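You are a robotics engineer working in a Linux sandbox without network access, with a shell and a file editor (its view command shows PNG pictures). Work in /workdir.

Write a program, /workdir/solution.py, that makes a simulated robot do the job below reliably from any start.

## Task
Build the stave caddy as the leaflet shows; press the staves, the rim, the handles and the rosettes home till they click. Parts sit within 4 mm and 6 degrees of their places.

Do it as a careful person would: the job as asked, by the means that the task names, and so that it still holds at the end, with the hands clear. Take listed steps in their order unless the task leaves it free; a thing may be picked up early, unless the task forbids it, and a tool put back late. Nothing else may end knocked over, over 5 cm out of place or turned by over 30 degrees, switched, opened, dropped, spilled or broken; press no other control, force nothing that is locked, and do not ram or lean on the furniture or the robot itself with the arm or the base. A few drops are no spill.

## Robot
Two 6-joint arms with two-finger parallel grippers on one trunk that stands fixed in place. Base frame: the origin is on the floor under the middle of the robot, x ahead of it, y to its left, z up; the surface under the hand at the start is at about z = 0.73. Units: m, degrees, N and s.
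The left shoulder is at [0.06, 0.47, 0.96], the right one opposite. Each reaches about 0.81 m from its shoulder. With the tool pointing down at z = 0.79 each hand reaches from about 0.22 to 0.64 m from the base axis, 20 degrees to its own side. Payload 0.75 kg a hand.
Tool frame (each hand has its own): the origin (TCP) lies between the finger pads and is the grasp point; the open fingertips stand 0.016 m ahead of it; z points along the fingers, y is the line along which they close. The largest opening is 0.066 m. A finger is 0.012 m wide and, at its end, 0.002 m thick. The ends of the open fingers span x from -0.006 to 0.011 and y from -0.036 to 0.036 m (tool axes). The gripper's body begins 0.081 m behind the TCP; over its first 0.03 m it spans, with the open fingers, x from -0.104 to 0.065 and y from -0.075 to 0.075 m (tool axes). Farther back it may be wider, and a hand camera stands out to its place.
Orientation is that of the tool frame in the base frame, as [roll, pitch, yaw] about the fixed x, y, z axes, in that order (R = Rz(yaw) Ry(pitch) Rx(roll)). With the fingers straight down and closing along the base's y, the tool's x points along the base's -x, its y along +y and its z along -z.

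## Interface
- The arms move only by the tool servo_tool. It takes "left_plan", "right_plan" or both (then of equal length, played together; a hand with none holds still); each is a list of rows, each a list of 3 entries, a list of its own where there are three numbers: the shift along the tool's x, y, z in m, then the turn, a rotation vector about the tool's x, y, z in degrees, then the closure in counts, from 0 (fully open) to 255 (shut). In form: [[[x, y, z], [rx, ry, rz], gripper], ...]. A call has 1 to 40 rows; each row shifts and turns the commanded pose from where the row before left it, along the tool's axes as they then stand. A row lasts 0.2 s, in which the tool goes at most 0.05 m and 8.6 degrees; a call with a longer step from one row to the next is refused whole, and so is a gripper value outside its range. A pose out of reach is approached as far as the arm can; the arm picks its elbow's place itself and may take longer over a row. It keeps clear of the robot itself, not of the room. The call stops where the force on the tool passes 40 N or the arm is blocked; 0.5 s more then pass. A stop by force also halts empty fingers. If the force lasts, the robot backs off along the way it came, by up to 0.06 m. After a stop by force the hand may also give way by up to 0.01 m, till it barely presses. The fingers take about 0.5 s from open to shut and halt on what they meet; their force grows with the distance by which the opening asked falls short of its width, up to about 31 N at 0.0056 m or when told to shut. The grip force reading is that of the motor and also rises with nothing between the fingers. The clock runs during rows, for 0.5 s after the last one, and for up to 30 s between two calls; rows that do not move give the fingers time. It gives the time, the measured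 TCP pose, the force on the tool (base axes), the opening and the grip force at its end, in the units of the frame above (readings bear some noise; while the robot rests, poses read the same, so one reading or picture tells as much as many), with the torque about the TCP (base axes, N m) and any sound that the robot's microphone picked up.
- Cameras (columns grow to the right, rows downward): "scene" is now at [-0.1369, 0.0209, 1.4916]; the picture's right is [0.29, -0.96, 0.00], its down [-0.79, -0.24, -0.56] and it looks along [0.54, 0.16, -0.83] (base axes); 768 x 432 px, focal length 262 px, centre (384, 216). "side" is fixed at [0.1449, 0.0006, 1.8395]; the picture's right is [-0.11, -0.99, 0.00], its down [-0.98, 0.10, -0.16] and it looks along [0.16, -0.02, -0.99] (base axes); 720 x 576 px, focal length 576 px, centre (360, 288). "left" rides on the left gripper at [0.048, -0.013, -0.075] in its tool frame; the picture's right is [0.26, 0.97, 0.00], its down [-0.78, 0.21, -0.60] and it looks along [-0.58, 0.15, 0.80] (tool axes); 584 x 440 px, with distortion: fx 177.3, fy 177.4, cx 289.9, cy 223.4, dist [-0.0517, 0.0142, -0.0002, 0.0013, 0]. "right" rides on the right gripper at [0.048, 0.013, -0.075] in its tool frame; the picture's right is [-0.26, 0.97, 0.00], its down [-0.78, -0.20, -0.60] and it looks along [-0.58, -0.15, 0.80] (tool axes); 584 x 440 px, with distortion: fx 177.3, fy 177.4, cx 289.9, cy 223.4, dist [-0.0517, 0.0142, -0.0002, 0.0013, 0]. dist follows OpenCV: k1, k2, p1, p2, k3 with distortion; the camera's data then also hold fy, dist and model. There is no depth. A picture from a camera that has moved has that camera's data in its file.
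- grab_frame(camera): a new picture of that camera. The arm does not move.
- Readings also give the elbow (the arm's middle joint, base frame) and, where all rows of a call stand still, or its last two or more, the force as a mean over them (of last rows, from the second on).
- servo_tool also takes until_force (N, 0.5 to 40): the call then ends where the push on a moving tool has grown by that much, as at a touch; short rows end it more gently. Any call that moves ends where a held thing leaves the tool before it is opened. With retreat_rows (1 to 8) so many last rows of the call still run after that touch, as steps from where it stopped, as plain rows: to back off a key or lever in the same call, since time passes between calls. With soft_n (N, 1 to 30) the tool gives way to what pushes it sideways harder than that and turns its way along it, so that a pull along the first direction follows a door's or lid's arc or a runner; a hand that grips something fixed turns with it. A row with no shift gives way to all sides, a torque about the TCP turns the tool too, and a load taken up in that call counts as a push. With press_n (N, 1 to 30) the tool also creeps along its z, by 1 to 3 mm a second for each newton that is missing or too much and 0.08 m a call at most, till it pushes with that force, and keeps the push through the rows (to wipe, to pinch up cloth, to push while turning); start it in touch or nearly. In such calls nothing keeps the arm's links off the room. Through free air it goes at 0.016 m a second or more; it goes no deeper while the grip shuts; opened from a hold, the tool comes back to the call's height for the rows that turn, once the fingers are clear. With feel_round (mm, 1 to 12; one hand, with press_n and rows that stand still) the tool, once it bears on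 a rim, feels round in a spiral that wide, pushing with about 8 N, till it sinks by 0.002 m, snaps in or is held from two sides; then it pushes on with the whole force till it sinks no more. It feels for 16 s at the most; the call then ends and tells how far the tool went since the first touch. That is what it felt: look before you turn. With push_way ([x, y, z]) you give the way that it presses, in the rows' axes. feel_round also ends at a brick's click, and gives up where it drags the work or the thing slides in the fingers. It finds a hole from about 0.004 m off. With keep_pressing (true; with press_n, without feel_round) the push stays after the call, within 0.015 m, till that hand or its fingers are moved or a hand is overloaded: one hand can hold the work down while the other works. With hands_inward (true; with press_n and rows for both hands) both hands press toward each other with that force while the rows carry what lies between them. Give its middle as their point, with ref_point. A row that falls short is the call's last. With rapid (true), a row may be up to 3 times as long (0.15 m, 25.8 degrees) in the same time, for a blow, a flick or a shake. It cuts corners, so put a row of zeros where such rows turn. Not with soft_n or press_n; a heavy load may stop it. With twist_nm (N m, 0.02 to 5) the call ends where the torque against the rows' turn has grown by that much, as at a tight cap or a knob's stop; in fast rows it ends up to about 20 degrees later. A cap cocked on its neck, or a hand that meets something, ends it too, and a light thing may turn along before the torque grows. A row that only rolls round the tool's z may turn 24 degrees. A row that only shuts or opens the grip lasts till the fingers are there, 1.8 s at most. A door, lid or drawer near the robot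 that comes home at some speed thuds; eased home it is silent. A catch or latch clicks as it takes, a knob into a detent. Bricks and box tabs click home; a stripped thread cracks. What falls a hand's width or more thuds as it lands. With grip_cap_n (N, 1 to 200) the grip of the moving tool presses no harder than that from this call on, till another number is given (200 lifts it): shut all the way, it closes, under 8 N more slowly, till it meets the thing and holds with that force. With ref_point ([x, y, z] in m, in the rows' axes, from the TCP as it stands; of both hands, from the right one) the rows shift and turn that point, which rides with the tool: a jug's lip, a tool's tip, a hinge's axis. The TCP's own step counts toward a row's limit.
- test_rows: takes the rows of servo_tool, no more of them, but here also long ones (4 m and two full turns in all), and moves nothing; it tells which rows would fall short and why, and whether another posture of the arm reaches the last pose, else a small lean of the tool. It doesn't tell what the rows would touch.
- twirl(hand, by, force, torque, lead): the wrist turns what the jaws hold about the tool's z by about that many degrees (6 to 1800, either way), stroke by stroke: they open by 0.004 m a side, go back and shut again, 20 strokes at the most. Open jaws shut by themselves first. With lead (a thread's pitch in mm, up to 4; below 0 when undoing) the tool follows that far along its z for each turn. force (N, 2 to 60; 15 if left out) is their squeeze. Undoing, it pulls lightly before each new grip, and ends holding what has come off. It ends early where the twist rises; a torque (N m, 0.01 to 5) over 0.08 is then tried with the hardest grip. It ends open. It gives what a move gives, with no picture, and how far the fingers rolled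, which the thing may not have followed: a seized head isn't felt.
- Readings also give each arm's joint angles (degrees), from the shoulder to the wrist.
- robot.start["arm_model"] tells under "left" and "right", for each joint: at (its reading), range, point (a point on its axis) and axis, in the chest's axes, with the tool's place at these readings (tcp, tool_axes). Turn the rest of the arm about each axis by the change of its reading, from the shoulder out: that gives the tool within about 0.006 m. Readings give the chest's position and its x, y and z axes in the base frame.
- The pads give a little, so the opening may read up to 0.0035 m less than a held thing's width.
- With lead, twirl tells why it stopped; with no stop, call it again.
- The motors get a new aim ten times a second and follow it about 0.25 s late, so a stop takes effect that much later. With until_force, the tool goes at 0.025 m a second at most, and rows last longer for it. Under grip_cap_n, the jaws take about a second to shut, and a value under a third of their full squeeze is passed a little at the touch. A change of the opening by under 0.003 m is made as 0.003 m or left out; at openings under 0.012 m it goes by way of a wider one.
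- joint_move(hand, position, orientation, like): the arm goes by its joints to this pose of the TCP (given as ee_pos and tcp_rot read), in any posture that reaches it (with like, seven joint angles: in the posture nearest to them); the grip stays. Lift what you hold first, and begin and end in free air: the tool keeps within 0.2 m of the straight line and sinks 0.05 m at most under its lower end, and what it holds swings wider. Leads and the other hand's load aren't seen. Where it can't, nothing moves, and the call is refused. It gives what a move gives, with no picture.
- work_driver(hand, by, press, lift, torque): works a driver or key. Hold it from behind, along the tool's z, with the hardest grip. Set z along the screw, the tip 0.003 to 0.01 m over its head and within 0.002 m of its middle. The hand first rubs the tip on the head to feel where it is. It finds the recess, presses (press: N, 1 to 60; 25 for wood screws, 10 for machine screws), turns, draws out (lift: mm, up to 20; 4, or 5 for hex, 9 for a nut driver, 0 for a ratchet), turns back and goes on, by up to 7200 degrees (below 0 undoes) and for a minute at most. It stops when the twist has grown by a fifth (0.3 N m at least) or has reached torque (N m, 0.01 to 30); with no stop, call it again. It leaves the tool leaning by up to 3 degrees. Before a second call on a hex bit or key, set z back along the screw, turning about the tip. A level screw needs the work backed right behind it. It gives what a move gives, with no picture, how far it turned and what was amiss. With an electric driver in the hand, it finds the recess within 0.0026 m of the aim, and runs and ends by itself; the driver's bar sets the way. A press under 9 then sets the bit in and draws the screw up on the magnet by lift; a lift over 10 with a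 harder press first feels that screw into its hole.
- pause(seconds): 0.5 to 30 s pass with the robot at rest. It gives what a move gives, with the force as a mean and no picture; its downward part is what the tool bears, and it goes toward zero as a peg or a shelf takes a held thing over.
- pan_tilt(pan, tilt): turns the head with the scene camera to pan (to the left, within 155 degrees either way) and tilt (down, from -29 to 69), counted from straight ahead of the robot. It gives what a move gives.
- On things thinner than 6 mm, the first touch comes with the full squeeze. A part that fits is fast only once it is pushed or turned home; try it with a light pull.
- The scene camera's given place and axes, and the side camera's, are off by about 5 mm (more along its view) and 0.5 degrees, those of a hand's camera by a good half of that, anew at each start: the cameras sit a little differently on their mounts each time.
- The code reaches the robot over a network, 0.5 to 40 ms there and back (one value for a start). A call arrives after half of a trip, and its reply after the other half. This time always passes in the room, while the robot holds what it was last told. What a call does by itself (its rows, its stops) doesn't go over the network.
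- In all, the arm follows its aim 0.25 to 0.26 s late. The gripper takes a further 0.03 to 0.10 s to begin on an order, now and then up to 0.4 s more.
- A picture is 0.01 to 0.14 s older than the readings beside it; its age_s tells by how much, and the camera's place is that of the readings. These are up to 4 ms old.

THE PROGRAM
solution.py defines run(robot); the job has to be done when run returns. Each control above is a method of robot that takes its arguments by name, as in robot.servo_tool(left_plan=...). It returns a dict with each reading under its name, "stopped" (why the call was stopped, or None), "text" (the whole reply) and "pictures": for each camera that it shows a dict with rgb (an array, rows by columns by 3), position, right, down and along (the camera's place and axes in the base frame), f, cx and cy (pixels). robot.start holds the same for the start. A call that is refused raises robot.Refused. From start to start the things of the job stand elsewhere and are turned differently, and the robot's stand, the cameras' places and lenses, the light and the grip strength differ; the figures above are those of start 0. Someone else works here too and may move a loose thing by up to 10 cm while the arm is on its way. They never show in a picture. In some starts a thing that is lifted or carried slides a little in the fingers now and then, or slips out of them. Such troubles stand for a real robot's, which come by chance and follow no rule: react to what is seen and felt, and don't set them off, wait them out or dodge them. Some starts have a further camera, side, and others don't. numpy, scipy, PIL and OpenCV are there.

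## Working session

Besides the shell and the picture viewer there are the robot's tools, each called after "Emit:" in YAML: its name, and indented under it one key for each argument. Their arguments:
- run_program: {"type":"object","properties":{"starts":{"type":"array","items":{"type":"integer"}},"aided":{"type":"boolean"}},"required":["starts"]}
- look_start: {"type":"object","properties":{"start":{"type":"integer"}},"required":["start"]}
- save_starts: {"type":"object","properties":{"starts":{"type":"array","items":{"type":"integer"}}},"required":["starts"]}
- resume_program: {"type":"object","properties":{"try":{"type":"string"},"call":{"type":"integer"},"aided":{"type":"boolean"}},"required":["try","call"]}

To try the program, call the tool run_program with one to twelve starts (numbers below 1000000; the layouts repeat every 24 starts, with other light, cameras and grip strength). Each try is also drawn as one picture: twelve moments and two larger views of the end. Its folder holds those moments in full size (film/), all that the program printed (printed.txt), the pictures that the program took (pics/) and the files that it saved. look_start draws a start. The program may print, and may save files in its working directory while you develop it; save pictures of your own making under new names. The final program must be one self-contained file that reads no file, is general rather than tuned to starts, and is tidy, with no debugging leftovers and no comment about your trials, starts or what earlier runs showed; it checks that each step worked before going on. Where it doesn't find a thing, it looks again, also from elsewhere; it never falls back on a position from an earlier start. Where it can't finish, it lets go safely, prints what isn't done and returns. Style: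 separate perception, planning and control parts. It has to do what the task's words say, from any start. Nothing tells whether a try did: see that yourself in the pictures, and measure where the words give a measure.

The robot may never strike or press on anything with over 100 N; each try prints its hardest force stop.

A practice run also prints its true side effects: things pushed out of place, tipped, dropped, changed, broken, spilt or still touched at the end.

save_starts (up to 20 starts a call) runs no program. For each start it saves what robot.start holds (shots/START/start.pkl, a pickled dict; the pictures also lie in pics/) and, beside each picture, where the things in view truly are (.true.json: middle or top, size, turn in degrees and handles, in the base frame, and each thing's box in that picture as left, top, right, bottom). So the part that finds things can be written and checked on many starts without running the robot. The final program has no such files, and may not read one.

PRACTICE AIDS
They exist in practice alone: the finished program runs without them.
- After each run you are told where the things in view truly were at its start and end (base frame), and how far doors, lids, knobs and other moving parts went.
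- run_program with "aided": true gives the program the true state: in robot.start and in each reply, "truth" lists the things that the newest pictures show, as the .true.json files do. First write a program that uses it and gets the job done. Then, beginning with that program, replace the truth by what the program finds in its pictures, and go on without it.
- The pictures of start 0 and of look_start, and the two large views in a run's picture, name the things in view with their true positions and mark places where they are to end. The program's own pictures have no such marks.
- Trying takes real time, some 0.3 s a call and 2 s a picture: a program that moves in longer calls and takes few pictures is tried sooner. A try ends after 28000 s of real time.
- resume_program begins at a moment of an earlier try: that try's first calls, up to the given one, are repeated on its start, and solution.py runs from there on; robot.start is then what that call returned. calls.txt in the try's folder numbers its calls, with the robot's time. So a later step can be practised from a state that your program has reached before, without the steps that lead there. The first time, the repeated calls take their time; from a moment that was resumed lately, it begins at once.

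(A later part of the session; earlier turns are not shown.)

```bash
cd /workdir/dev && cat src/80_steps.py
```

```text
# ======================================================================================
# The job: its steps
# ======================================================================================

TCP = np.zeros(3)
TRIES = 10
TRIAL_SHIFTS = [(-0.4, 0), (-0.4, 0), (-1.9, 0), (1.1, 0), (-0.4, 1.5), (-0.4, -1.5)]


class Job(Scout):
    @property
    def clicks(self):
        return self.left.clicks + self.right.clicks

    @property
    def clicked(self):
        """Whether a click has been heard since the present part was taken."""
        return self.clicks > self.earlier_clicks

    def persist(self, arm, take, put, sits):
        """Takes a part and puts it in its place, again and again until it sits there."""
        self.misses, self.earlier_clicks = 0, self.clicks
        for self.tries in range(TRIES):
            try:
                if not arm.holds:
                    take(arm)
                    self.earlier_clicks = self.clicks
                put(arm)
            except Trouble as trouble:
                note("TROUBLE", trouble)
                self.back_off(arm)
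            if not arm.holds and sits(arm):
                return
        raise Trouble("it does not come to sit right")

    def back_off(self, arm):
        """Takes the hand straight up, with empty fingers a little apart."""
        arm.relax()
        if not arm.holds:
            arm.grip(min(arm.width + 8 * MM, OPEN))
        arm.rise(max(self.crossing(arm) - arm.target[2, 3], 0), stride=0.02)

    def push_home(self, arm, tool, point, depth, opening):
        """Pushes the load into its holes, from a pose at their mouths, and lets go once it has sunk by depth.

        It is not pressed where the hand has landed wide; after each miss it is aimed a little differently.
        """
        mouth = apply(tool, point)
        ahead, aside = TRIAL_SHIFTS[self.misses % len(TRIAL_SHIFTS)]
        aim = shifted(tool, spin(2, bearing(mouth - arm.chain.shoulder)) @ (ahead, aside, 0) * MM)
        for _ in range(4):
            arm.settle(shifted(aim, 4.5 * MM * UP), point, within=MM, tries=3)
            before = arm.at(point) - apply(aim, point)
            arm.move(shifted(aim, -3 * MM * UP), stride=0.003, free=False)
            miss = arm.at(point) - apply(aim, point)
            note("land", before / MM, miss / MM)
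            if miss[2] < -0.7 * MM or np.linalg.norm(miss[:2]) < 1.4 * MM:
                break
            arm.move(shifted(aim, 8 * MM * UP), stride=0.004, free=False)
        for followed, deeper in ((1.5 * MM, 1.2 * depth), (0.8 * depth, 2.2 * depth)):
            if not self.clicked and arm.at(point)[2] < mouth[2] - followed:
                arm.move(shifted(aim, -deeper * UP), stride=0.003, free=False)
        if not self.clicked:
            arm.press(aim, point, 16, mouth[2] - 0.018, mouth[2] - depth)
        note("try", ahead, aside, before / MM, miss / MM, (arm.at(point) - mouth) / MM, arm.force)
        if not self.clicked and arm.at(point)[2] > mouth[2] - depth:
            self.misses += 1
            arm.move(shifted(aim, 0.012 * UP), stride=0.004, free=False)
            if not self.rimmed or self.spot_caddy(arm.past_load(arm.look())):
                raise Trouble("it has missed its hole")
            # The caddy has come along, so the pin is in its hole after all.
            note("STUCK")
            arm.move(shifted(aim, -2 * MM * UP), stride=0.003, free=False)
        arm.grip(opening)

    def tap_home(self, arm, point, place, blocks, give):
        """Sets the shut fingertips on a point, draws it over its place and presses; returns whether it bore them."""
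        tool, tip = tapping_pose(arm.chain, point, blocks)
        arm.travel(shifted(tool, 6 * MM * UP), max(tool[2, 3] + 0.02, arm.target[2, 3]), 0)
        arm.settle(shifted(tool, 4 * MM * UP), tip, within=MM)
        arm.move(shifted(tool, -3 * MM * UP), stride=0.003, free=False)
        arm.bear(tool, tip, 5)
        if not self.clicked:
            arm.press(shifted(tool, place - point), tip, 31, point[2] - give)
        bore = arm.at(tip)[2] > point[2] - give
        arm.rise(0.025)
        return bore

    # The base

    def centre_base(self):
        """Hauls the base to where both arms reach it well."""
        points, room = sight_room([view for _, view in self.table_views], self.places["base"])
        spot, far, self.clearing = work_spot(points, room, self.places["base"])
        note("spot", spot[:2, 3], far[:2, 3])
        arm = self.right
        for _ in range(8):
            self.seek_caddy(arm)
            base = self.places["base"]
            turn = wrap(yaw_of(spot) - yaw_of(base), 180)
            way, detour = (np.linalg.norm((end - base)[:2, 3]) for end in (spot, far))
            note("base", base[:2, 3], yaw_of(base))
            if way < 0.015 and abs(turn) < 18:
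                break
            end, way = (far, detour) if abs(turn) > 20 + way / 0.0015 and way < detour else (spot, way)
            end = flat_pose(*end[:3, 3], yaw_of(base) + np.sign(turn) * min(abs(turn), 10 + way / 0.0015))
            other = self.left if arm is self.right else self.right
            if plan_haul(other.chain, base, end)[0] > plan_haul(arm.chain, base, end)[0] + 0.1:
                self.park(arm)
                arm = other
                continue
            try:
                self.haul(arm, base, end)
            except Trouble as trouble:
                note("TROUBLE", trouble)
            arm.relax()
            arm.rise(0.04)
            arm.closure = 0
        self.park(self.left)

    def haul(self, arm, start, end):
        merit, grip, width = plan_haul(arm.chain, start, end)
        note("haul", arm.name, width, merit, tilt_of(grip))
        corner = lowest_corner(30)
        arm.travel(shifted(start @ grip, 6 * MM * UP), 0.85, width)
        arm.settle(shifted(start @ grip, 6 * MM * UP), corner, within=1.2 * MM)
        arm.move(shifted(start @ grip, -3 * MM * UP), stride=0.004, free=False)
        arm.bear(start @ grip, corner, 8)
        depth = arm.at(corner)[2]
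        note("depth", (depth - BASE_TOP) / MM)
        if depth < BASE_TOP - 0.011:
            raise Trouble("the fingertips have missed the base")
        distance, angle = gap(start, end)
        count = int(max(distance / 0.018, angle / 8)) + 1
        for share in np.r_[np.arange(1, count + 1) / count, 1]:
            arm.bear(blend(start, end, share) @ grip, corner, 8)
            self.places["base"] = levelled(arm.tool @ inverse(grip), BASE_TOP)
            if arm.at(corner)[2] > depth + 3.5 * MM:
                raise Trouble("the fingertips have come out of the holes")

    # The pad

    def lay_pad(self):
        self.seek_caddy(self.right)
        self.pad_drift = np.zeros(3)
        self.persist(self.right, self.take_pad, self.put_pad, self.pad_sits)

    def take_pad(self, arm):
        pad = self.seek_pad()
        blocks = self.tray_blocks() + [Block(self.places["rim"], BASE_HALF, self.places["rim"][2, 3])]
        easy, grip, pad, _ = best_transfer(arm.chain, pad_grips(), OPEN, (either_way(pad), blocks, 0.06),
                                           (either_way(self.places["base"]), [], 0.06))
        note("pad grip", pad[:3, 3] / MM, easy, 180 - tilt_of(grip), grip[:3, 3] / MM)
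        if easy < 0:
            self.places["pad"] = roomier_place(arm.chain, pad, blocks)
            self.slide_pad(arm, pad, self.places["pad"], blocks)
            raise Trouble("the pad had no room for the hand")
        arm.travel(shifted(pad @ grip, 0.045 * UP), SAFE_HEIGHT, OPEN)
        pads = find_pads(arm.look(), pad[:2, 3], 0.08, pad[2, 3])
        if not pads or gap(turned_like(pads[0], pad), pad)[0] > 0.015:
            raise Trouble("the pad is no longer where it was")
        pad = turned_like(pads[0], pad)
        arm.move(shifted(pad @ grip, 0.018 * UP))
        arm.settle(shifted(pad @ grip, 0.018 * UP))
        arm.move(pad @ grip, stride=0.008)
        held = inverse(pad) @ arm.tool
        arm.grip(0.052)
        note("pad width", arm.width, (held - grip)[:3, 3] / MM)
        if not arm.holds:
            raise Trouble("the pad is not in the fingers")
        arm.load, arm.load_bodies = inverse(shifted(grip, (held - grip)[:3, 3] * [1, 0, 1])), [PAD_BODY]
        arm.taken_at = pad @ grip
        arm.rise(0.02)

    def slide_pad(self, arm, pad, end, blocks):
        """Sets both fingertips on the pad and slides it to another pose."""
        grip, width, lean = plan_slide(arm.chain, pad, end, blocks)
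        note("slide", (end - pad)[:3, 3] / MM, wrap(yaw_of(end) - yaw_of(pad)), lean, width, yaw_of(pad @ grip), clearance(pad @ grip, width, blocks))
        arm.travel(shifted(pad @ grip, 0.11 * UP), self.floor, width)
        arm.move(shifted(pad @ grip, 8 * MM * UP), stride=0.02)
        arm.move(shifted(pad @ grip, -2 * MM * UP), stride=0.003, free=False)
        for share in np.linspace(0, 1, 6):
            arm.bear(blend(pad, end, share) @ grip, lowest_corner(lean), 6)
        self.back_off(arm)

    def put_pad(self, arm):
        self.seek_caddy(arm)
        base = shifted(self.places["base"], -self.pad_drift)
        tool = easiest(arm.chain, [place @ inverse(arm.load) for place in either_way(base)], arm.width)
        arm.travel(shifted(tool, 5 * MM * UP), BASE_TOP + 0.06)
        arm.settle(shifted(tool, 5 * MM * UP))
        arm.move(shifted(tool, -0.5 * MM * UP), stride=0.003, free=False)
        arm.grip(OPEN)
        arm.rise(0.03)

    def pad_sits(self, arm):
        """Whether the pad lies in the middle of the base; a small miss is allowed for in the next try."""
        pad, base = self.sight_laid_pad(arm), self.places["base"]
        if pad is None:
            return False
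        self.places["pad"] = pad
        distance, angle = gap(pad, base)
        if distance < 5 * MM:
            self.pad_drift += 0.6 * (pad - base)[:3, 3]
        return max(distance / MM, angle) < 2 + 0.25 * self.tries

    def mind_pad(self, arm):
        """Slides the pad back to the middle of the base if it has been jogged."""
        for _ in range(4):
            pad, base = self.sight_laid_pad(arm), self.places["base"]
            if pad is None:
                continue
            distance, angle = gap(pad, base)
            if distance < 3 * MM and angle < 4.5:
                return
            end = pose(blend(pad, base, 1.4)[:3, 3], blend(pad, base, 2 * (angle > 4))[:3, :3])
            with contextlib.suppress(Trouble):
                self.slide_pad(arm, pad, end, self.stave_blocks())
        if pad is None:
            raise Trouble("the pad is no longer on the base")

    # The staves

    def set_staves(self):
        for self.slot in np.flatnonzero(self.racked):
            self.hole = self.free_holes()[-1]
            self.persist(self.right, self.take_stave, self.put_stave, self.stave_sits)
            self.racked[self.slot] = False
            self.mind_pad(self.right)
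            checkpoint(self, "stave")

    def free_holes(self):
        """The base's empty holes, beginning with the one nearest to the right shoulder."""
        distances = np.linalg.norm(apply(self.places["base"], STAVE_HOLES) - self.right.chain.shoulder, axis=1)
        return [hole for hole in distances.argsort() if not self.standing[hole]]

    def stave_top(self):
        return apply(self.places["base"], STAVE_HOLES[self.hole] + (STAVE_TOP - BASE_TOP) * UP)

    def take_stave(self, arm):
        """Takes the next stave from the rack, to which it may yet slip back, or from where it has fallen."""
        if not self.racked[self.slot]:
            return self.gather_stave(arm)
        foot = apply(self.places["rack"], RACK_PLACES[self.slot])
        easy, (pick, _) = stave_grip(arm.chain, [(foot + STAVE_LENGTH * UP, 0.026, self.tray_blocks(without=self.slot), 0.11),
                                                 (self.stave_top(), 0.02, self.stave_blocks(), 0.11)])
        note("stave", self.slot, "hole", self.hole, easy, 180 - tilt_of(pick))
        arm.travel(shifted(pick, 0.035 * UP), self.floor, 0.04)
        view = arm.look()
        rack, backing, each = fit_rack(view, self.places["rack"], self.racked)
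        seen = apply(rack, RACK_PLACES[self.slot])
        note("racked", (seen - foot) / MM, backing, each[self.slot])
        if backing < 0.35:
            self.seek_rack()
            raise Trouble("the stave rack is no longer where it was")
        self.places["rack"], self.racked[self.slot] = rack, False
        if self.tries and fit_rack(view, rack, self.racked)[2][self.slot] > 0.88:
            return self.gather_stave(arm)
        self.close_on(arm, pose(seen), shifted(pick, -foot), 0.026, 0.012, [STAVE_BODY])
        self.racked[self.slot] = True
        arm.rise(0.025)

    def gather_stave(self, arm):
        """Takes a fallen stave by its top; one on the base, or one that is hard to get at, is laid down elsewhere instead."""
        stave = self.seek_stave()
        on_base = Block(self.places["base"], BASE_HALF, 1).distance(apply(stave, STAVE_AXIS)).min() < 0
        if not on_base:
            self.mind_pad(arm)
        self.hole = self.free_holes()[0]
        foot, blocks = self.stave_top() - STAVE_LENGTH * UP, self.low_blocks() + [surroundings(stave)]
        ends = [flat_pose(*foot, bearing(foot - arm.chain.shoulder) + turn) @ inverse(FROM_FOOT) for turn in range(-60, 61, 10)]
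        easy, grip, stave, _ = best_transfer(arm.chain, end_grips(), 0.02, (either_way(stave), blocks, 0.1), (ends, self.stave_blocks(), 0.11))
        note("gather", on_base, easy, 180 - tilt_of(grip), self.hole)
        if on_base or easy < 0:
            self.move_stave(stave, blocks)
            raise Trouble("the stave had to be laid elsewhere")
        self.pick_stave(arm, stave, grip)

    def move_stave(self, stave, blocks):
        """Lays a stave on the right tray or, if the left hand gets at it better, in the clearing behind the base."""
        plans = []
        for arm, spots, price in (self.right, self.spare_spots(), 0), (self.left, [self.clearing], 0.3):
            beds = [way for bed in stave_beds(self.right.chain, spots, self.low_blocks()) for way in either_way(bed)]
            easy, grip, _, bed = best_transfer(arm.chain, cross_grips(), 0.018, ([stave], blocks, 0.1), (beds, self.low_blocks(), 0.06))
            note("move stave", arm.name, easy, grip[:3, 3] / MM, 180 - tilt_of(grip), bed[:3, 3] / MM, yaw_of(bed))
            plans.append((min(easy, 0.5) - price, arm, grip, bed))
        _, arm, grip, bed = max(plans, key=lambda plan: plan[0])
        if arm is self.left:
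            self.park(self.right)
        try:
            self.pick_stave(arm, stave, grip)
            self.set_down(arm, bed @ FROM_FOOT @ inverse(arm.load))
            self.places["stave"] = bed
        finally:
            self.back_off(arm)
            self.park(self.left)

    def pick_stave(self, arm, stave, grip):
        """Takes a lying stave. If the fingers shut over it, it may lie against an edge, and is scraped towards the base."""
        self.places["stave"] = stave
        arm.travel(shifted(stave @ grip, 0.025 * UP), self.floor, 0.04)
        seen, likeness = fit_lying_stave([self.past_upright(arm.look())], stave, [0], range(-8, 9, 2))
        note("lying again", apply(inverse(stave), seen[:3, 3]) / MM, gap(seen, stave)[1], likeness)
        if likeness < 0.1:
            self.mistaken.append(stave)
            raise Trouble("the stave is no longer where it was")
        self.reach_for(arm, seen, grip, 0.018, 0.012 * UP)
        arm.move(shifted(seen @ grip, -7 * MM * UP), stride=0.003, free=False)
        arm.load, arm.load_bodies = inverse(arm.tool) @ seen @ FROM_FOOT, [STAVE_BODY]
        arm.grip(0)
        note("picked", arm.width, (arm.tool - seen @ grip)[:3, 3] / MM, arm.force)
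        if not arm.holds:
            tool = arm.tool
            inward = tool[:3, 1] * np.sign(tool[:3, 1] @ (self.places["base"] - tool)[:3, 3])
            for way in (-7, 5, 14):
                arm.bear(shifted(tool, way * MM * inward), FINGERTIP * UP, 4)
            raise Trouble("the stave is not in the fingers")
        if not 5.7 * MM < arm.width < 12 * MM:
            self.mistaken.append(stave)
            arm.grip(0.03)
            raise Trouble("that was no stave")
        arm.rise(0.04)

    def put_stave(self, arm):
        """Sights the stave and the base together, then pushes it in; a hand that leans far sees the base only from over the hole."""
        rotation = holding_pose(arm.chain, self.stave_top(), arm.load, self.stave_blocks())[:3, :3]
        leaning = rotation[2, 2] > -0.67

        def upright(foot):
            return grip_at(foot, turn_onto(rotation @ arm.load[:3, 2], UP) @ rotation, arm.load[:3, 3])

        def sight(view, close):
            stave, backing = sight_held_stave([view, close], arm.tool, arm.tool @ arm.load)
            note("held", apply(inverse(arm.tool), stave[:3, 3]) / MM - arm.load[:3, 3] / MM, tilt_of(stave), backing)
            if backing < 0.35:
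                raise Trouble("the stave is not to be seen in the fingers")
            arm.load = inverse(arm.tool) @ stave

        if leaning:
            view = self.seek_caddy(arm)
            arm.travel(upright(self.stave_top() + 0.016 * UP), self.crossing(arm))
            sight(view, arm.look())
            arm.move(upright(self.stave_top() + 0.016 * UP), upright(self.stave_top() - 0.072 * UP))
        else:
            arm.travel(upright(apply(self.places["base"], (0, 0, 0.1))), self.crossing(arm))
            view = arm.look()
            self.confirm_caddy(arm, arm.past_load(view))
            arm.travel(upright(apply(self.places["base"], (0, 0, 0.028))), arm.target[2, 3])
        close = arm.look()
        sight(view, close)
        self.confirm_caddy(arm, arm.past_load(close))
        hole, foot = apply(self.places["base"], STAVE_HOLES[self.hole]), arm.load[:3, 3]
        arm.move(upright(hole + 0.028 * UP))
        arm.move(upright(hole + 0.004 * UP))
        self.push_home(arm, upright(hole), foot, 5.5 * MM, 0.02)
        arm.rise(0.035)

    def stave_sits(self, arm):
        """Whether a stave stands in the hole; one that has not clicked yet is pressed home."""
        firm = 0
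        for _ in range(TRIES):
            if self.clicked or firm == 2:
                self.standing[self.hole] = True
                return True
            arm.closure = 0
            view = self.seek_caddy(arm)
            if self.marks[self.hole] > 0.85:
                return False
            _, top, backing = sight_loose_stave(view, self.stave_top() - (STAVE_LENGTH - MM) * UP)
            note("in hole?", (top - self.stave_top()) / MM, backing, self.marks[self.hole])
            if backing < 0.45:
                return False
            firm += self.tap_home(arm, top, self.stave_top(), self.stave_blocks(), 6 * MM)
            note("tapped", self.clicked, firm)
        raise Trouble("a stave cannot be pressed home")

    # The bands

    def slip_on_bands(self):
        self.park(self.right)
        while self.layers < len(BANDS):
            self.colour = BANDS[self.layers]
            self.persist(self.left, self.take_band, self.put_band, self.band_sits)
            self.layers += 1
            checkpoint(self, "band")
        self.park(self.left)

    def band_places(self, depth):
        """The poses of a band whose underside is so far below the staves' tops."""
        return either_way(levelled(self.places["base"], STAVE_TOP - depth))

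    def take_band(self, arm):
        ends = self.band_places(0.012), self.stave_blocks(), 0.05
        if self.caught is not None:
            return self.free_band(arm, *plan_hooking(arm.chain, self.caught, self.stave_blocks(), ends)[1:3])
        easy, grip, band, _ = plan_hooking(arm.chain, self.seek_band(self.colour), self.band_blocks(), ends)
        note("band grip", band[:3, 3] / MM, tilt_of(band), easy, 180 - tilt_of(grip), grip[:3, 3] / MM)
        arm.travel(shifted(band @ grip, 0.07 * UP), SAFE_HEIGHT, 0.04)
        seen, backing = fit_band([arm.look().shrunk(2)], band)
        note("band again", (seen - band)[:3, 3] / MM, backing)
        if backing < 0.4:
            raise Trouble("the band is no longer where it was")
        self.hook(arm, seen, grip)
        self.lift_clear(arm)

    def free_band(self, arm, grip, band):
        """Lifts off a band that has caught on the staves' tops."""
        note("free", band[2, :2], grip[:3, 3] / MM, 180 - tilt_of(grip), ease(arm.chain, band @ grip, 0.022, self.stave_blocks()))
        arm.travel(shifted(band @ grip, 0.04 * band[:3, 2]), SAFE_HEIGHT, 0.022)
        self.hook(arm, band, grip)
        arm.rise(STAVE_TOP + 0.02 - apply(band, np.vstack(BAND_BODY))[:, 2].min(), stride=0.006)
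        arm.taken_at = easiest(arm.chain, [place @ grip for place in either_way(self.places[self.colour])], 0.022)

    def hook(self, arm, band, grip):
        """A grip would squash a band. So the fingers leave its wall some play, and roll until it hangs in them."""
        self.reach_for(arm, shifted(band, 4 * MM * band[:3, 2]), grip, 0.022, 0.018 * band[:3, 2])
        arm.move(band @ grip, stride=0.003, free=False)
        arm.taken_at, miss = band @ grip, apply(inverse(band @ grip), arm.at(TCP))
        note("band reached", miss / MM)
        grip = grip @ pose(miss * [1, 0, 1])
        arm.grip(BAND_WALL + MM)
        note("band play", arm.width)
        if arm.holds or arm.width < BAND_WALL:
            arm.grip(0.022)
            raise Trouble("the fingers have pinched the band")
        droop = np.degrees(np.arctan((arm.width - BAND_WALL) / (16 * MM)))
        arm.move(band @ about_wall(droop + 5) @ grip, stride=0.003, free=False)
        arm.hooking, arm.load, arm.load_bodies = arm.closure, inverse(about_wall(droop) @ grip), BAND_BODY

    def reach_for(self, arm, part, grip, width, offset):
        """Comes to a part from this offset, with the fingers so far apart; returns the grip that it has got to."""
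        tool = arm.taken_at = part @ grip
        arm.closure = closure_for(width)
        arm.move(shifted(tool, offset), stride=0.02)
        arm.settle(shifted(tool, offset), within=1.2 * MM, tries=3)
        arm.move(tool, stride=0.008)
        miss = apply(inverse(tool), arm.at(TCP))
        note("reached", miss / MM)
        if np.linalg.norm(miss) > 7 * MM:
            raise Trouble("the fingers have met something")
        return grip @ pose(miss * [1, 0, 1])

    def close_on(self, arm, part, grip, width, depth, bodies):
        arm.load, arm.load_bodies = inverse(self.reach_for(arm, part, grip, width, depth * UP)), bodies
        arm.grip(0)
        note("closed", arm.width)
        if not arm.holds:
            raise Trouble("it is not in the fingers")

    def set_down(self, arm, tool):
        """Lets go of the load at this pose of the tool."""
        above = shifted(tool, (max(PLATFORM_EDGE + 0.1 - tool[0, 3], 0), 0, 0.04))
        arm.travel(above, self.crossing(arm))
        arm.move(shifted(tool, 0.02 * UP), shifted(tool, MM * UP), stride=0.008, free=False)
        arm.grip(min(arm.width + 0.016, OPEN))
        arm.rise(0.04)

    def put_back(self, arm):
        self.set_down(arm, arm.taken_at)

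    def lift_clear(self, arm):
        """Lifts the load off the tray and, where the robot's platform stands out over it, draws it forward."""
        arm.rise(0.03)
        nearest = apply(arm.tool @ arm.load, np.vstack(arm.load_bodies))[:, 0].min()
        if nearest < PLATFORM_EDGE + 0.015:
            arm.move(shifted(arm.target, (PLATFORM_EDGE + 0.02 - nearest, 0, 0)), stride=0.015)

    def hover(self, arm, places, blocks=()):
        """Holds the load at the easiest of these poses and takes a picture."""
        tool = easiest(arm.chain, [place @ inverse(arm.load) for place in places], arm.width, blocks, 0.02)
        arm.travel(tool, max(tool[2, 3], self.crossing(arm)))
        return arm.look()

    def confirm_caddy(self, arm, view):
        if not self.spot_caddy(view):
            self.seek_caddy(arm)
            raise Trouble("the base is no longer where it was")

    def put_band(self, arm):
        """Hooks the band's far corner over the staves, draws it back until the near one clears them, and lowers it."""
        views, tools, taken = [], [], arm.load
        near = np.sign(inverse(taken)[:3, 3]) * [1, 1, 0]

        def sight(view):
            views.append(view)
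            tools.append(arm.tool)
            arm.load, contrast = sight_held_band(views, tools, taken)
            if contrast < 0.52:
                self.set_down(arm, shifted(arm.taken_at, 0.022 * UP))
                raise Trouble("the band is not to be seen in the fingers")
            self.confirm_caddy(arm, arm.past_load(view))

        def held_at(drawn, up, tilt):
            band = turned_like(self.band_places(0)[0], arm.tool @ arm.load)
            turn = from_rotvec(tilt * np.cross(near, UP) * [1, 0.6, 0])
            return band @ pose((drawn * near + up * UP) * MM, turn) @ inverse(arm.load)

        sight(self.hover(arm, self.band_places(-0.035)))
        arm.move(held_at(-3, 18, 8))
        sight(arm.look())
        arm.settle(held_at(-3, 13, 8), arm.load[:3, 3], within=0.8 * MM)
        checkpoint(self, "low")
        for stage in [held_at(-3, 0, 8)], [held_at(1.5, -1, 8)], [held_at(1, -6, 4), held_at(0, -13, 1)]:
            arm.move(*stage, stride=0.003, free=False)
            note("stage", apply(inverse(held_at(0, 0, 0) @ arm.load), apply(arm.tool, arm.load[:3, 3])) / MM * (near + UP))
            checkpoint(self, "low")
        arm.grip(0.03)
        arm.rise(0.05)

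    def band_sits(self, arm):
        """Whether the band lies level round the staves; one that has caught on them is noted."""
        arm.closure, views = 0, []
        for _ in range(2):
            views.append(self.past_staves(self.seek_caddy(arm)))
            band = sight_placed_band(views, self.places["base"], self.layers)
            sits = band is not None and tilt_of(band) < 4 and band[2, 3] < self.layer_height(0.5)
            self.caught = None if sits else band
            if sits:
                return True
        return False
```

```bash
cd /workdir/dev && cat src/70_job.py src/82_top.py src/90_run.py
```

```text
# ======================================================================================
# The job: what is known of the table, and finding things on it
# ======================================================================================

# Distance, turn, lean and side lean of the views in which an arm learns its offsets.
LEARNING_VIEWS = [(0.22, 0, 0, 0), (0.21, -45, 10, 0), (0.21, 0, 10, -22), (0.21, 45, 10, 0), (0.21, 0, 10, 22),
                  (0.24, 0, 35, 0), (0.28, 20, 0, 0)]
ALL_ROUND = [(0, 0, 0), (-20, 8, -24), (20, 8, 24), (0, 30, 0)]
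PLATE_HEIGHTS = {"base": BASE_TOP, "rim": TRAY + RIM_THICKNESS}
MIDDLE_SPOTS = [(x, y) for y in (0.0, 0.12, -0.12) for x in (0.44, 0.32, 0.55)]
LEFT_SPOTS = [(0.43, 0.28), (0.33, 0.22), (0.53, 0.2), (0.56, 0.38), (0.33, 0.4), (0.25, 0.28), (0.45, 0.48), (0.62, 0.28)]
RIGHT_SPOTS = [(0.33, -0.22), (0.25, -0.25), (0.43, -0.25), (0.33, -0.4), (0.45, -0.42), (0.23, -0.42), (0.33, -0.1),
               (0.55, -0.3), (0.55, -0.48), (0.33, -0.58)]


class Scout:
    """Looks for the parts with the hands' cameras and remembers where they are."""

    def __init__(self, robot):
        self.left, self.right = Arm(robot, "left"), Arm(robot, "right")
        self.records, self.outlines, self.table_views = [], {}, []
        self.places, self.rosettes, self.mistaken = {}, [], []
        self.looks, self.layers, self.rimmed, self.handles = 0, 0, False, []
        self.floor, self.on_rim, self.caught = SAFE_HEIGHT, [], None
        self.standing = np.zeros(len(STAVE_HOLES), bool)
        self.racked = np.ones(len(RACK_PLACES), bool)

    def home(self, arm):
        return pose((0.33, -0.36 * arm.chain.side, 1.0), hand_down(20 * arm.chain.side))

    def park(self, arm):
        if gap(arm.target, self.home(arm))[0] > 0.02:
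            arm.travel(self.home(arm), 0.94)

    def look_at(self, arm, target, *how):
        """Pictures the target; None if the arm cannot get such a view."""
        floor = self.crossing(arm)
        tool = viewpoint(arm.chain, np.asarray(target, float), *how, floor=floor)
        if tool is None:
            return None
        arm.travel(tool, floor)
        return arm.past_load(arm.look())

    def crossing(self, arm):
        """The height at which a hand, with what it holds, clears all that is on the table."""
        return max(self.floor, self.floor - FINGERTIP - 5 * MM + arm.overhang())

    def sweep(self, arm, spots):
        """Overviews of these spots of the table, one after the other."""
        for (x, y), turn in zip(spots, itertools.cycle((0, -30, 25))):
            view = self.look_at(arm, (x, y, TRAY), 0.3, turn)
            if view is not None:
                yield view, (x, y)

    def near(self, arm, place, spots):
        """Views of a place: two close ones, then overviews about it and of other spots."""
        for _ in range(2):
            self.looks += 1
            turn = (0, 30, -30)[self.looks % 3]
            view = self.look_at(arm, place - (0, 0.12 * arm.chain.side * arm.holds, 0), 0.22, turn)
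            if view is not None:
                yield view, place[:2]
        around = [place[:2] + shift for shift in ((0, 0), (0.08, 0), (0, 0.1), (0, -0.1))]
        yield from self.sweep(arm, around + spots)

    def learn(self, arm, name, spots, views):
        """Finds a plate and pictures it from several sides, for the arm's calibration."""
        z, taken = PLATE_HEIGHTS[name], []
        for view, _ in self.sweep(arm, spots):
            taken.append(view)
            sighting = sight_plates(view, z).get(name)
            if sighting:
                break
        else:
            raise Trouble("the %s is not to be seen" % name)
        self.records.append((arm.chain, name, z, sighting))
        for how in views:
            view = self.look_at(arm, sighting.plate[:3, 3], *how)
            if view is not None:
                taken.append(view)
                found = sight_plates(view, z).get(name)
                if found:
                    sighting = found
                    self.records.append((arm.chain, name, z, found))
        if arm.chain not in self.outlines:
            arm.chain.mount_error, self.outlines[arm.chain] = sight_fingers(arm.chain, taken)
        plates = calibrate(self.records, self.outlines)
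        for (_, kind, height, _), plate in zip(self.records, plates):
            self.places[kind] = levelled(plate, height)
        self.table_views += [(arm.chain, view) for view in taken]
        for chain, view in self.table_views:
            view.camera = chain.true_pose(view.joints) @ chain.mount()

    def get_ready(self):
        """Calibrates both arms on the base and the rim, and finds the stave rack."""
        for arm in (self.left, self.right):
            arm.jump(self.home(arm))
        self.learn(self.left, "base", MIDDLE_SPOTS, LEARNING_VIEWS)
        self.park(self.left)
        self.learn(self.right, "base", [self.places["base"][:2, 3]] + MIDDLE_SPOTS, LEARNING_VIEWS)
        self.learn(self.right, "rim", RIGHT_SPOTS, LEARNING_VIEWS[:4])
        self.seek_rack()
        for _, view in self.table_views[-4:]:
            self.note_rosettes(view)

    def seek_rack(self):
        """Finds the stave rack, starting behind the rim."""
        for spot in [self.places["rim"][:2, 3] + (0.2, -0.07), (0.5, -0.3), (0.6, -0.3), (0.5, -0.4), (0.5, -0.2)]:
            views = [self.look_at(self.right, (*spot, 0.78), 0.24, turn, 15) for turn in (-25, 25)]
            views = [view for view in views if view is not None]
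            if views:
                rack, scores = find_rack(views, spot)
                note("rack", rack[:2, 3], scores)
                if np.median(scores) > 0.15:
                    self.places["rack"] = rack
                    self.note_rosettes(views[0])
                    return
        raise Trouble("the staves are not to be seen")

    def note_rosettes(self, view, middle=None):
        """Notes the rosettes that a view shows about a point or the right tray, and returns them."""
        view = view.behind([apply(self.places["base"], CADDY_BODY)] * self.rimmed)
        seen = find_rosettes(view, apply(self.places["rack"], TRAY_MIDDLE) if middle is None else middle, 0.26, TRAY)
        self.rosettes = seen + [old for old in self.rosettes if all(gap(old, new)[0] > 0.02 for new in seen)]
        return seen

    def layer_height(self, more=0):
        return BASE_TOP + (self.layers + more) * BAND_HEIGHT

    def rim_seat(self, above=0.0):
        return levelled(self.places["base"], STAVE_TOP + above)

    def caddy_guesses(self, view):
        """Poses at which the view may show the base, beginning with the known one."""
        known = self.places["base"]
        yield known
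        if self.rimmed:
            yield from rim_guesses(view, known[:2, 3], 0.22, STAVE_TOP)
        yield from find_pads(view, known[:2, 3], 0.2, BASE_TOP)
        if self.layers:
            yield from band_guesses(view, known[:2, 3], 0.25, self.layer_height(-1))
        sighting = sight_plates(view, BASE_TOP, least=7).get("base")
        if sighting:
            yield sighting.plate

    def spot_caddy(self, view):
        """Notes the base's pose if the view shows it; returns whether it does."""
        known, fits = self.places["base"], []
        for guess in self.caddy_guesses(view):
            guess = turned_like(levelled(guess, BASE_TOP), known)
            if self.rimmed:
                rim = levelled(guess, STAVE_TOP)
                hidden = view.behind([apply(rim, body) for body in self.on_rim])
                fits.append((*fit_rim(hidden, rim, (5, 5, 1.5, 0.3, 0.3, 3)), None))
            else:
                fits.append(fit_caddy(view, guess, self.standing, self.layers))
            if fits[-1][1] > 0.72:
                break
        place, backing, each = max(fits, key=lambda fit: fit[1])
        note("caddy", (place - known)[:3, 3] / MM, wrap(yaw_of(place) - yaw_of(known)), [f[1] for f in fits], each)
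        if backing > 0.53:
            self.places["base"], self.marks = levelled(place, BASE_TOP), each
        return backing > 0.53

    def seek_caddy(self, arm):
        """Finds the base where it was, or else near by; returns the view that shows it."""
        middle = self.places["base"][:3, 3] + 0.06 * self.rimmed * UP
        for view, _ in self.near(arm, middle, MIDDLE_SPOTS):
            if self.spot_caddy(view):
                return view
        raise Trouble("the base is not to be seen")

    def seek_pad(self):
        """Finds the pad in two views that agree, and notes the rosettes that they show."""
        arm = self.right
        start = self.places["pad"] if "pad" in self.places else self.places["rack"] @ flat_pose(-0.2, -0.09, 0, 0)
        for view, spot in self.near(arm, start[:3, 3], RIGHT_SPOTS + MIDDLE_SPOTS):
            for pad in find_pads(view, spot, 0.25, TRAY, ANY_LEVEL):
                second = self.look_at(arm, pad[:3, 3], 0.19, -25)
                for again in find_pads(second, pad[:2, 3], 0.1, pad[2, 3], ANY_LEVEL) if second else []:
                    if np.linalg.norm((again - pad)[:2, 3]) < 0.012:
                        self.places["pad"] = fit_pad([view, second], again, ANY_LEVEL)[0]
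                        self.note_rosettes(view)
                        return self.places["pad"]
        raise Trouble("the pad is not to be seen")

    def past_staves(self, view):
        """The view without what the standing staves hide."""
        return view.behind([apply(self.places["base"], STAVE_CORE + hole - HOLE_DEPTH * UP) for hole in STAVE_HOLES[self.standing]])

    def past_upright(self, view):
        """The view without what the standing and the racked staves hide."""
        return self.past_staves(view).behind([apply(self.places["rack"], STAVE_CORE + foot) for foot in RACK_PLACES[self.racked]])

    def all_round(self, arm, target, distance):
        """Views of a target from several sides, for finding a fallen stave."""
        arm.closure = 0
        views = (self.look_at(arm, target, distance, *how) for how in ALL_ROUND)
        return [self.past_upright(view) for view in views if view is not None]

    def seek_stave(self):
        """Finds a fallen stave, along the way from the rack to the base and then all about.

        What looks like one is looked at closely; if nothing is clear, the likeliest is taken.
        """
        base, rack, checked = self.places["base"][:2, 3], self.places["rack"][:2, 3], []
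        spots = [self.places["stave"][:2, 3]] if "stave" in self.places else []
        spots += [base, (base + rack) / 2, base + (0, 0.12), base + (0.15, 0), rack, rack - (0.2, 0.05), rack + (0.12, 0)]
        for spot in spots:
            views = self.all_round(self.right, (*spot, TRAY), 0.26)
            fits = [fit_lying_stave(views[k:] + views[:k], guess) for k in range(len(views))
                    for guess in lying_guesses(views[k], spot, 0.18)]
            for stave, likeness in sorted(fits, key=lambda fit: -fit[1]):
                others = self.mistaken + [fit[0] for fit in checked]
                if likeness > 0.17 and all(np.linalg.norm((stave - other)[:2, 3]) > 0.015 for other in others):
                    close = self.all_round(self.right, stave[:3, 3], 0.17)
                    checked.append(fit_lying_stave(close + views * (len(close) < 3), stave, range(-8, 9, 4)))
                    note("lying?", stave[:3, 3] / MM, likeness, checked[-1][0][:3, 3] / MM, yaw_of(checked[-1][0]), tilt_of(checked[-1][0]), checked[-1][1], len(close))
                    if checked[-1][1] > 0.27:
                        return checked[-1][0]
        stave, likeness = max(checked, key=lambda fit: fit[1], default=(None, 0))
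        if likeness < 0.13:
            self.mistaken, self.racked[self.slot] = [], True
            raise Trouble("the stave that has left the rack is not to be seen")
        return stave

    def sight_laid_pad(self, arm):
        """The pose of the pad on or near the base; None if it is not there."""
        arm.closure = 0
        view, base = self.past_staves(self.seek_caddy(arm)), self.places["base"]
        fits = [fit_pad([view], guess, (5, 5, 5)) for guess in [base] + pad_guesses(view, base[:2, 3], 0.15, BASE_TOP)]
        pad, backing = max(fits, key=lambda fit: fit[1])
        note("pad on base", apply(inverse(base), pad[:3, 3]) / MM, wrap(yaw_of(pad) - yaw_of(base), 180), [f[1] for f in fits])
        return turned_like(pad, base) if backing > 0.55 else None

    def seek_band(self, colour):
        """Finds a band in two views that agree, and notes the other bands that they show."""
        arm = self.left
        start = self.places[colour][:3, 3] if colour in self.places else np.array([*LEFT_SPOTS[0], TRAY])
        for view, spot in self.near(arm, start, LEFT_SPOTS + MIDDLE_SPOTS):
            band = self.note_bands(view, spot).get(colour)
            second = None if band is None else self.look_at(arm, band[:3, 3], 0.22, -25)
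            again = second and self.note_bands(second, band[:2, 3]).get(colour)
            if again is not None and gap(turned_like(again, band), band)[0] < 0.012:
                self.places[colour] = fit_band([view, second], again)[0]
                return self.places[colour]
        raise Trouble("the %s band is not to be seen" % colour)

    def note_bands(self, view, middle):
        """Notes the loose bands that a view shows, and returns them by colour."""
        found = {colour: place for colour, place in find_bands(view, middle, 0.28, TRAY).items()
                 if gap(place, self.places["base"])[0] > 0.08}
        self.places.update(found)
        return found

    def seek_rim(self):
        for view, _ in self.near(self.right, self.places["rim"][:3, 3], RIGHT_SPOTS + MIDDLE_SPOTS):
            sighting = sight_plates(view, PLATE_HEIGHTS["rim"]).get("rim")
            if sighting:
                self.places["rim"] = levelled(sighting.plate, sighting.plate[2, 3])
                return self.places["rim"]
        raise Trouble("the rim is not to be seen")

    def seek_handle(self):
        """Finds a handle in its rack."""
        slots = [self.places["rack"] @ slot for slot in HANDLE_SLOTS]
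        for view, _ in self.near(self.right, (self.places["rack"] @ HANDLE_RACK)[:3, 3], []):
            self.note_rosettes(view)
            for slot in slots:
                note("handle?", handle_shows(view, slot))
                if handle_shows(view, slot) > 0.5:
                    return slot
        raise Trouble("no handle is to be seen")

    def seek_rosette(self):
        """Finds a loose rosette in two views that agree."""
        arm = self.right
        start = self.rosettes[0][:3, 3] if self.rosettes else apply(self.places["rack"], TRAY_MIDDLE)
        for view, spot in self.near(arm, start, RIGHT_SPOTS + MIDDLE_SPOTS):
            for rosette in self.note_rosettes(view, spot):
                second = self.look_at(arm, rosette[:3, 3], 0.2, -30, 15)
                for again in find_rosettes(second, rosette[:2, 3], 0.04, TRAY) if second else []:
                    place, likeness = max((fit_rosette([view, second], shifted(again, lower * UP), 6) for lower in (0, TABLE - TRAY)),
                                          key=lambda fit: fit[1])
                    note("rosette", place[:3, 3] / MM, tilt_of(place), yaw_of(place), likeness)
                    if likeness > 0.36 and place[2, 3] < TRAY + 0.025:
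                        self.rosettes = [other for other in self.rosettes if gap(other, place)[0] > 0.025]
                        return place
        raise Trouble("no rosette is to be seen")

    def band_blocks(self):
        """The bands that wait for their turn."""
        return [Block(self.places[colour], np.add(BAND_HALF, BAND_WALL / 2), TRAY + BAND_HEIGHT, BAND_CORNER, BAND_WALL)
                for colour in BANDS[self.layers + 1:] if colour in self.places]

    def tray_blocks(self, without=None):
        """What stands on the right tray, but for the stave in one slot."""
        rack = self.places["rack"]
        blocks = [Block(rack, (0.035, 0.112), TRAY + RACK_HEIGHT), Block(rack @ ROSETTE_RACK, (0.012, 0.045), TRAY + 0.014),
                  Block(rack @ HANDLE_RACK, (0.047, 0.039), TRAY + 0.013)]
        blocks += [Block(rack @ slot, (0.046, 0.007), TRAY + 0.055) for slot in HANDLE_SLOTS if len(self.handles) < 2]
        blocks += [post(apply(rack, RACK_PLACES[slot]), STAVE_RADIUS, TRAY + STAVE_LENGTH)
                   for slot in np.flatnonzero(self.racked) if slot != without]
        return blocks + [post(rosette[:3, 3], ROSETTE_RADIUS, rosette[2, 3] + HEART_TOP) for rosette in self.rosettes]

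    def low_blocks(self):
        """All that is known to stand about while the staves are set."""
        base, rim = self.places["base"], self.places["rim"]
        return self.tray_blocks() + self.stave_blocks() + [Block(rim, BASE_HALF, rim[2, 3]), Block(base, BASE_HALF, BASE_TOP),
                                                           Block(base, PAD_HALF, BASE_TOP + PAD_THICKNESS)]

    def spare_spots(self):
        """Spots of the right tray that are free once the pad and the rim have left it."""
        return apply(self.places["rack"], [(-0.21, y, 0) for y in (-0.08, -0.02, 0.04)])

    def caddy_blocks(self):
        """The caddy with its rim, and its handles."""
        rim = self.rim_seat()
        return [Block(rim, (0.072, 0.056), STAVE_TOP - 0.008)] + [Block(rim @ seat, (0.04, 0.005), STAVE_TOP + HANDLE_TOP)
                                                                  for seat in self.handles]

    def stave_blocks(self):
        return [post(hole, STAVE_RADIUS, STAVE_TOP) for hole in apply(self.places["base"], STAVE_HOLES[self.standing])]

    # The rim

    def fit_on_rim(self):
        self.persist(self.right, self.take_rim, self.put_rim, self.rim_sits)
        self.rimmed = True

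    def take_rim(self, arm):
        rim = self.seek_rim()
        easy, grip, rim, _ = best_transfer(arm.chain, rim_grips(), 0.04, (either_way(rim), self.tray_blocks(), 0.1),
                                           (either_way(self.rim_seat()), [], 0.05))
        note("rim grip", rim[:3, 3] / MM, easy, 180 - tilt_of(grip), grip[:3, 3] / MM)
        arm.travel(shifted(rim @ grip, 0.05 * UP), self.floor, 0.05)
        seen, backing = fit_rim(arm.look(), rim, (6, 6, 3, 1, 1, 3))
        note("rim again", (seen - rim)[:3, 3] / MM, tilt_of(seen), backing)
        if backing < 0.5:
            raise Trouble("the rim is no longer where it was")
        self.close_on(arm, seen, grip, 0.04, 0.014, RIM_BODY)
        self.lift_clear(arm)

    def put_rim(self, arm):
        hand = inverse(arm.load)
        aside = pose((-0.04 * hand[:3, 0] - 2.1 * hand[:3, 3]) * [1, 1, 0])
        seat = easiest(arm.chain, [seat @ hand for seat in either_way(self.rim_seat())], arm.width) @ arm.load
        view = self.hover(arm, [shifted(seat, 0.04 * UP) @ aside])
        load, backing = fit_load(view, arm.tool, arm.load, rim_outline)
        if backing < 0.5:
            self.put_back(arm)
            raise Trouble("the rim is not to be seen in the fingers")
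        arm.load = load
        self.confirm_caddy(arm, arm.past_load(view))
        tool = turned_like(self.rim_seat(RIM_THICKNESS), seat) @ inverse(load)
        arm.move(shifted(tool, 0.025 * UP), shifted(tool, 0.005 * UP))
        self.push_home(arm, tool, load[:3, 3], 4.5 * MM, 0.036)
        arm.rise(0.035)

    def rim_sits(self, arm):
        """Whether the rim is on the staves; if it has not clicked yet, both fingertips press it home."""
        for _ in range(3):
            arm.closure = 0
            view = self.look_at(arm, self.rim_seat()[:3, 3], 0.16) or arm.look()
            guesses = [self.rim_seat(), self.rim_seat(6 * MM)] + rim_guesses(view, self.rim_seat()[:2, 3], 0.2, STAVE_TOP)
            rim, backing = max((fit_rim(view, guess, (4, 4, 4, 2, 2, 2)) for guess in guesses), key=lambda fit: fit[1])
            note("rim on", (rim - self.rim_seat())[:3, 3] / MM, tilt_of(rim), backing, self.clicked)
            if backing < 0.6 or rim[2, 3] > STAVE_TOP + 9 * MM or tilt_of(rim) > 5:
                return False
            self.places["base"] = turned_like(levelled(rim, BASE_TOP), self.places["base"])
            if self.clicked:
                return True
            plans = [(grip_at(rim[:3, 3], rim[:3, :3] @ hand_down(yaw, lean), lowest_corner(lean)), lean)
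                     for yaw in (0, 180) for lean in range(-24, 41, 8)]
            tool, lean = max(plans, key=lambda plan: ease(arm.chain, plan[0], OPEN, lift=0.03) - abs(plan[1]) / 100)
            arm.travel(shifted(tool, 8 * MM * UP), self.floor, OPEN)
            arm.settle(shifted(tool, 6 * MM * UP), lowest_corner(lean), within=MM)
            arm.move(shifted(tool, -2 * MM * UP), stride=0.003, free=False)
            if not self.clicked:
                arm.press(tool, lowest_corner(lean), 31, STAVE_TOP - 6 * MM)
            arm.rise(0.03)
        return self.clicked or rim[2, 3] < STAVE_TOP + 2 * MM

    # The handles

    def fit_on_handles(self):
        for self.seat in sorted(HANDLE_SEATS, key=lambda seat: -(self.rim_seat() @ seat)[0, 3]):
            self.persist(self.right, self.take_handle, self.put_handle, self.handle_sits)
            self.handles.append(self.seat)
            self.on_rim.append(apply(self.seat, HANDLE_BODY))
            checkpoint(self, "handle")

    def take_handle(self, arm):
        handle = self.seek_handle()
        easy, grip, handle, _ = best_transfer(arm.chain, handle_grips(), 0.03, (either_way(handle), [], 0.06),
                                              (either_way(self.rim_seat() @ self.seat), [], 0.06))
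        note("handle grip", easy, 180 - tilt_of(grip))
        arm.travel(shifted(handle @ grip, 0.055 * UP), self.floor, 0.03)
        self.close_on(arm, handle, grip, 0.03, 0.045, [HANDLE_BODY])
        arm.rise(0.025)

    def put_handle(self, arm):
        self.floor = TOP_HEIGHT
        view = self.hover(arm, either_way(self.rim_seat(0.06) @ self.seat))
        self.confirm_caddy(arm, arm.past_load(view))
        hovering = arm.tool @ arm.load
        arm.move(turned_like(self.rim_seat(0.06) @ self.seat, hovering) @ inverse(arm.load))
        arm.move(turned_like(self.rim_seat(0.018) @ self.seat, hovering) @ inverse(arm.load))
        close = arm.look()
        self.spot_caddy(arm.past_load(close))
        arm.load = sight_held_handle([view, close], arm.tool, arm.load)
        tool = turned_like(self.rim_seat(HANDLE_PEG) @ self.seat, hovering) @ inverse(arm.load)
        self.push_home(arm, tool, arm.load[:3, 3], 4 * MM, 0.026)
        arm.rise(0.055)

    def handle_sits(self, arm):
        """Whether a handle stands in its holes; one that has not clicked yet is pressed home."""
        for _ in range(3):
            arm.closure = 0
            view = self.seek_caddy(arm)
            seat = self.rim_seat() @ self.seat
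            shares = [handle_shows(view, shifted(seat, above * UP)) for above in (0, 5 * MM)]
            note("handle on", shares, self.clicked)
            if self.clicked or max(shares) < 0.4:
                return self.clicked
            top = apply(seat, (HANDLE_TOP + 4 * MM) * UP)
            bore = self.tap_home(arm, top, top, self.caddy_blocks(), 9 * MM)
        return self.clicked or bore

    # The rosettes

    def fit_on_rosettes(self):
        for self.hole in ROSETTE_HOLES:
            self.persist(self.right, self.take_rosette, self.put_rosette, self.rosette_sits)
            self.on_rim.append(ROSETTE_BODY + self.hole - ROSETTE_PIN * UP)
            checkpoint(self, "rosette")

    def rosette_place(self, above):
        """The pose of a rosette whose pin ends so far above the mouth of its hole."""
        return self.rim_seat(above) @ pose(self.hole)

    def take_rosette(self, arm):
        """Takes a rosette; one that has tipped over where it is hard to get at is laid down elsewhere instead."""
        rosette = self.seek_rosette()
        blocks = self.tray_blocks() + self.caddy_blocks() + [Block(pose(), (1, 1), min(rosette[2, 3], TRAY))]
        self.rosettes.insert(0, rosette)
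        plan = best_transfer(arm.chain, rosette_grips(), 0.042, (level_ways(rosette), blocks, 0.06),
                             (any_way(self.rosette_place(-ROSETTE_PIN)), self.caddy_blocks(), 0.06))
        note("rosette grip", plan[0], 180 - tilt_of(plan[1]), 180 - tilt_of(plan[2] @ plan[1]))
        if plan[0] < 0 and tilt_of(rosette) > 10:
            places = handy_places(arm.chain, rosette, self.spare_spots(), rosette_grips(), 0.042, blocks)
            easy, grip, _, place = best_transfer(arm.chain, tipped_grips(), 0.042, ([rosette], blocks, 0.06), (places, blocks, 0.06))
            note("rosette move", easy, 180 - tilt_of(rosette @ grip), place[:3, 3] / MM)
            if easy > plan[0] + 0.1:
                self.pick_rosette(arm, rosette, grip)
                self.set_down(arm, place @ inverse(arm.load))
                self.rosettes[0] = place
                raise Trouble("the rosette had no room for the hand")
        self.pick_rosette(arm, plan[2], plan[1])
        self.rosettes.pop(0)

    def pick_rosette(self, arm, rosette, grip):
        arm.travel(shifted(rosette @ grip, 0.035 * UP), self.floor, 0.05)
        face = apply(rosette, ROSETTE_FACE * UP)
        seen, likeness = fit_rosette([arm.look()], rosette)
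        shift = apply(seen, ROSETTE_FACE * UP) - face
        note("rosette again", shift / MM, tilt_of(seen), likeness)
        if likeness < 0.25 or np.linalg.norm(shift) > 0.012 or abs(tilt_of(seen) - tilt_of(rosette)) > 10:
            raise Trouble("the rosette is no longer where it was")
        self.close_on(arm, shifted(rosette, shift), grip, 0.042, 0.014, [ROSETTE_BODY])
        if arm.width < 0.016:
            arm.grip(0.042)
            raise Trouble("the rosette has tipped in the fingers")
        arm.rise(0.03)

    def put_rosette(self, arm):
        tools = [place @ inverse(arm.load) for place in any_way(self.rosette_place(-ROSETTE_PIN))]
        rotation = easiest(arm.chain, tools, 0.04, self.caddy_blocks())[:3, :3]

        def held_at(above):
            return grip_at(self.rosette_place(above)[:3, 3], rotation, arm.load[:3, 3])

        arm.travel(held_at(0.05), self.crossing(arm))
        self.confirm_caddy(arm, arm.past_load(arm.look()))
        arm.move(held_at(0.05), held_at(0.006))
        view = arm.look()
        self.spot_caddy(arm.past_load(view))
        load, backing = sight_held_rosette(view, arm.tool, arm.load)
        if backing < 0.45:
            self.put_back(arm)
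            raise Trouble("the rosette is not to be seen in the fingers")
        arm.load = load
        self.push_home(arm, held_at(0), arm.load[:3, 3], 3 * MM, 0.04)
        arm.rise(0.03)

    def rosette_sits(self, arm):
        """Whether a rosette is in its hole; one that has not clicked yet is pressed home."""
        for _ in range(3):
            arm.closure = 0
            view = self.seek_caddy(arm)
            seat = self.rosette_place(-ROSETTE_PIN)
            seen = find_rosettes(view, seat[:2, 3], 0.03, seat[2, 3])
            note("rosette on", [(s - seat)[:3, 3] / MM for s in seen], self.clicked)
            if self.clicked or not seen:
                return self.clicked
            top = apply(seat, (HEART_TOP + 3 * MM) * UP)
            bore = self.tap_home(arm, top, top, self.caddy_blocks(), 9 * MM)
        return self.clicked or bore

    def withdraw(self):
        """Sets down what is still held and takes both hands clear."""
        for arm, step in itertools.product((self.left, self.right), (self.back_off, self.put_back, self.park)):
            if step != self.put_back or arm.holds:
                with contextlib.suppress(Trouble, arm.robot.Refused):
                    step(arm)


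def run(robot):
    job = Job(robot)
    steps = [("finding the kit", job.get_ready), ("bringing the base within reach", job.centre_base), ("the pad", job.lay_pad),
             ("the staves", job.set_staves), ("the bands", job.slip_on_bands), ("the rim", job.fit_on_rim),
             ("the handles", job.fit_on_handles), ("the rosettes", job.fit_on_rosettes)]
    for done, (name, step) in enumerate(steps):
        try:
            step()
        except (Trouble, robot.Refused) as trouble:
            print("Stopped, as %s. Not done: %s." % (trouble, ", ".join(name for name, _ in steps[done:])))
            break
    else:
        print("The caddy is built.")
    job.withdraw()
```

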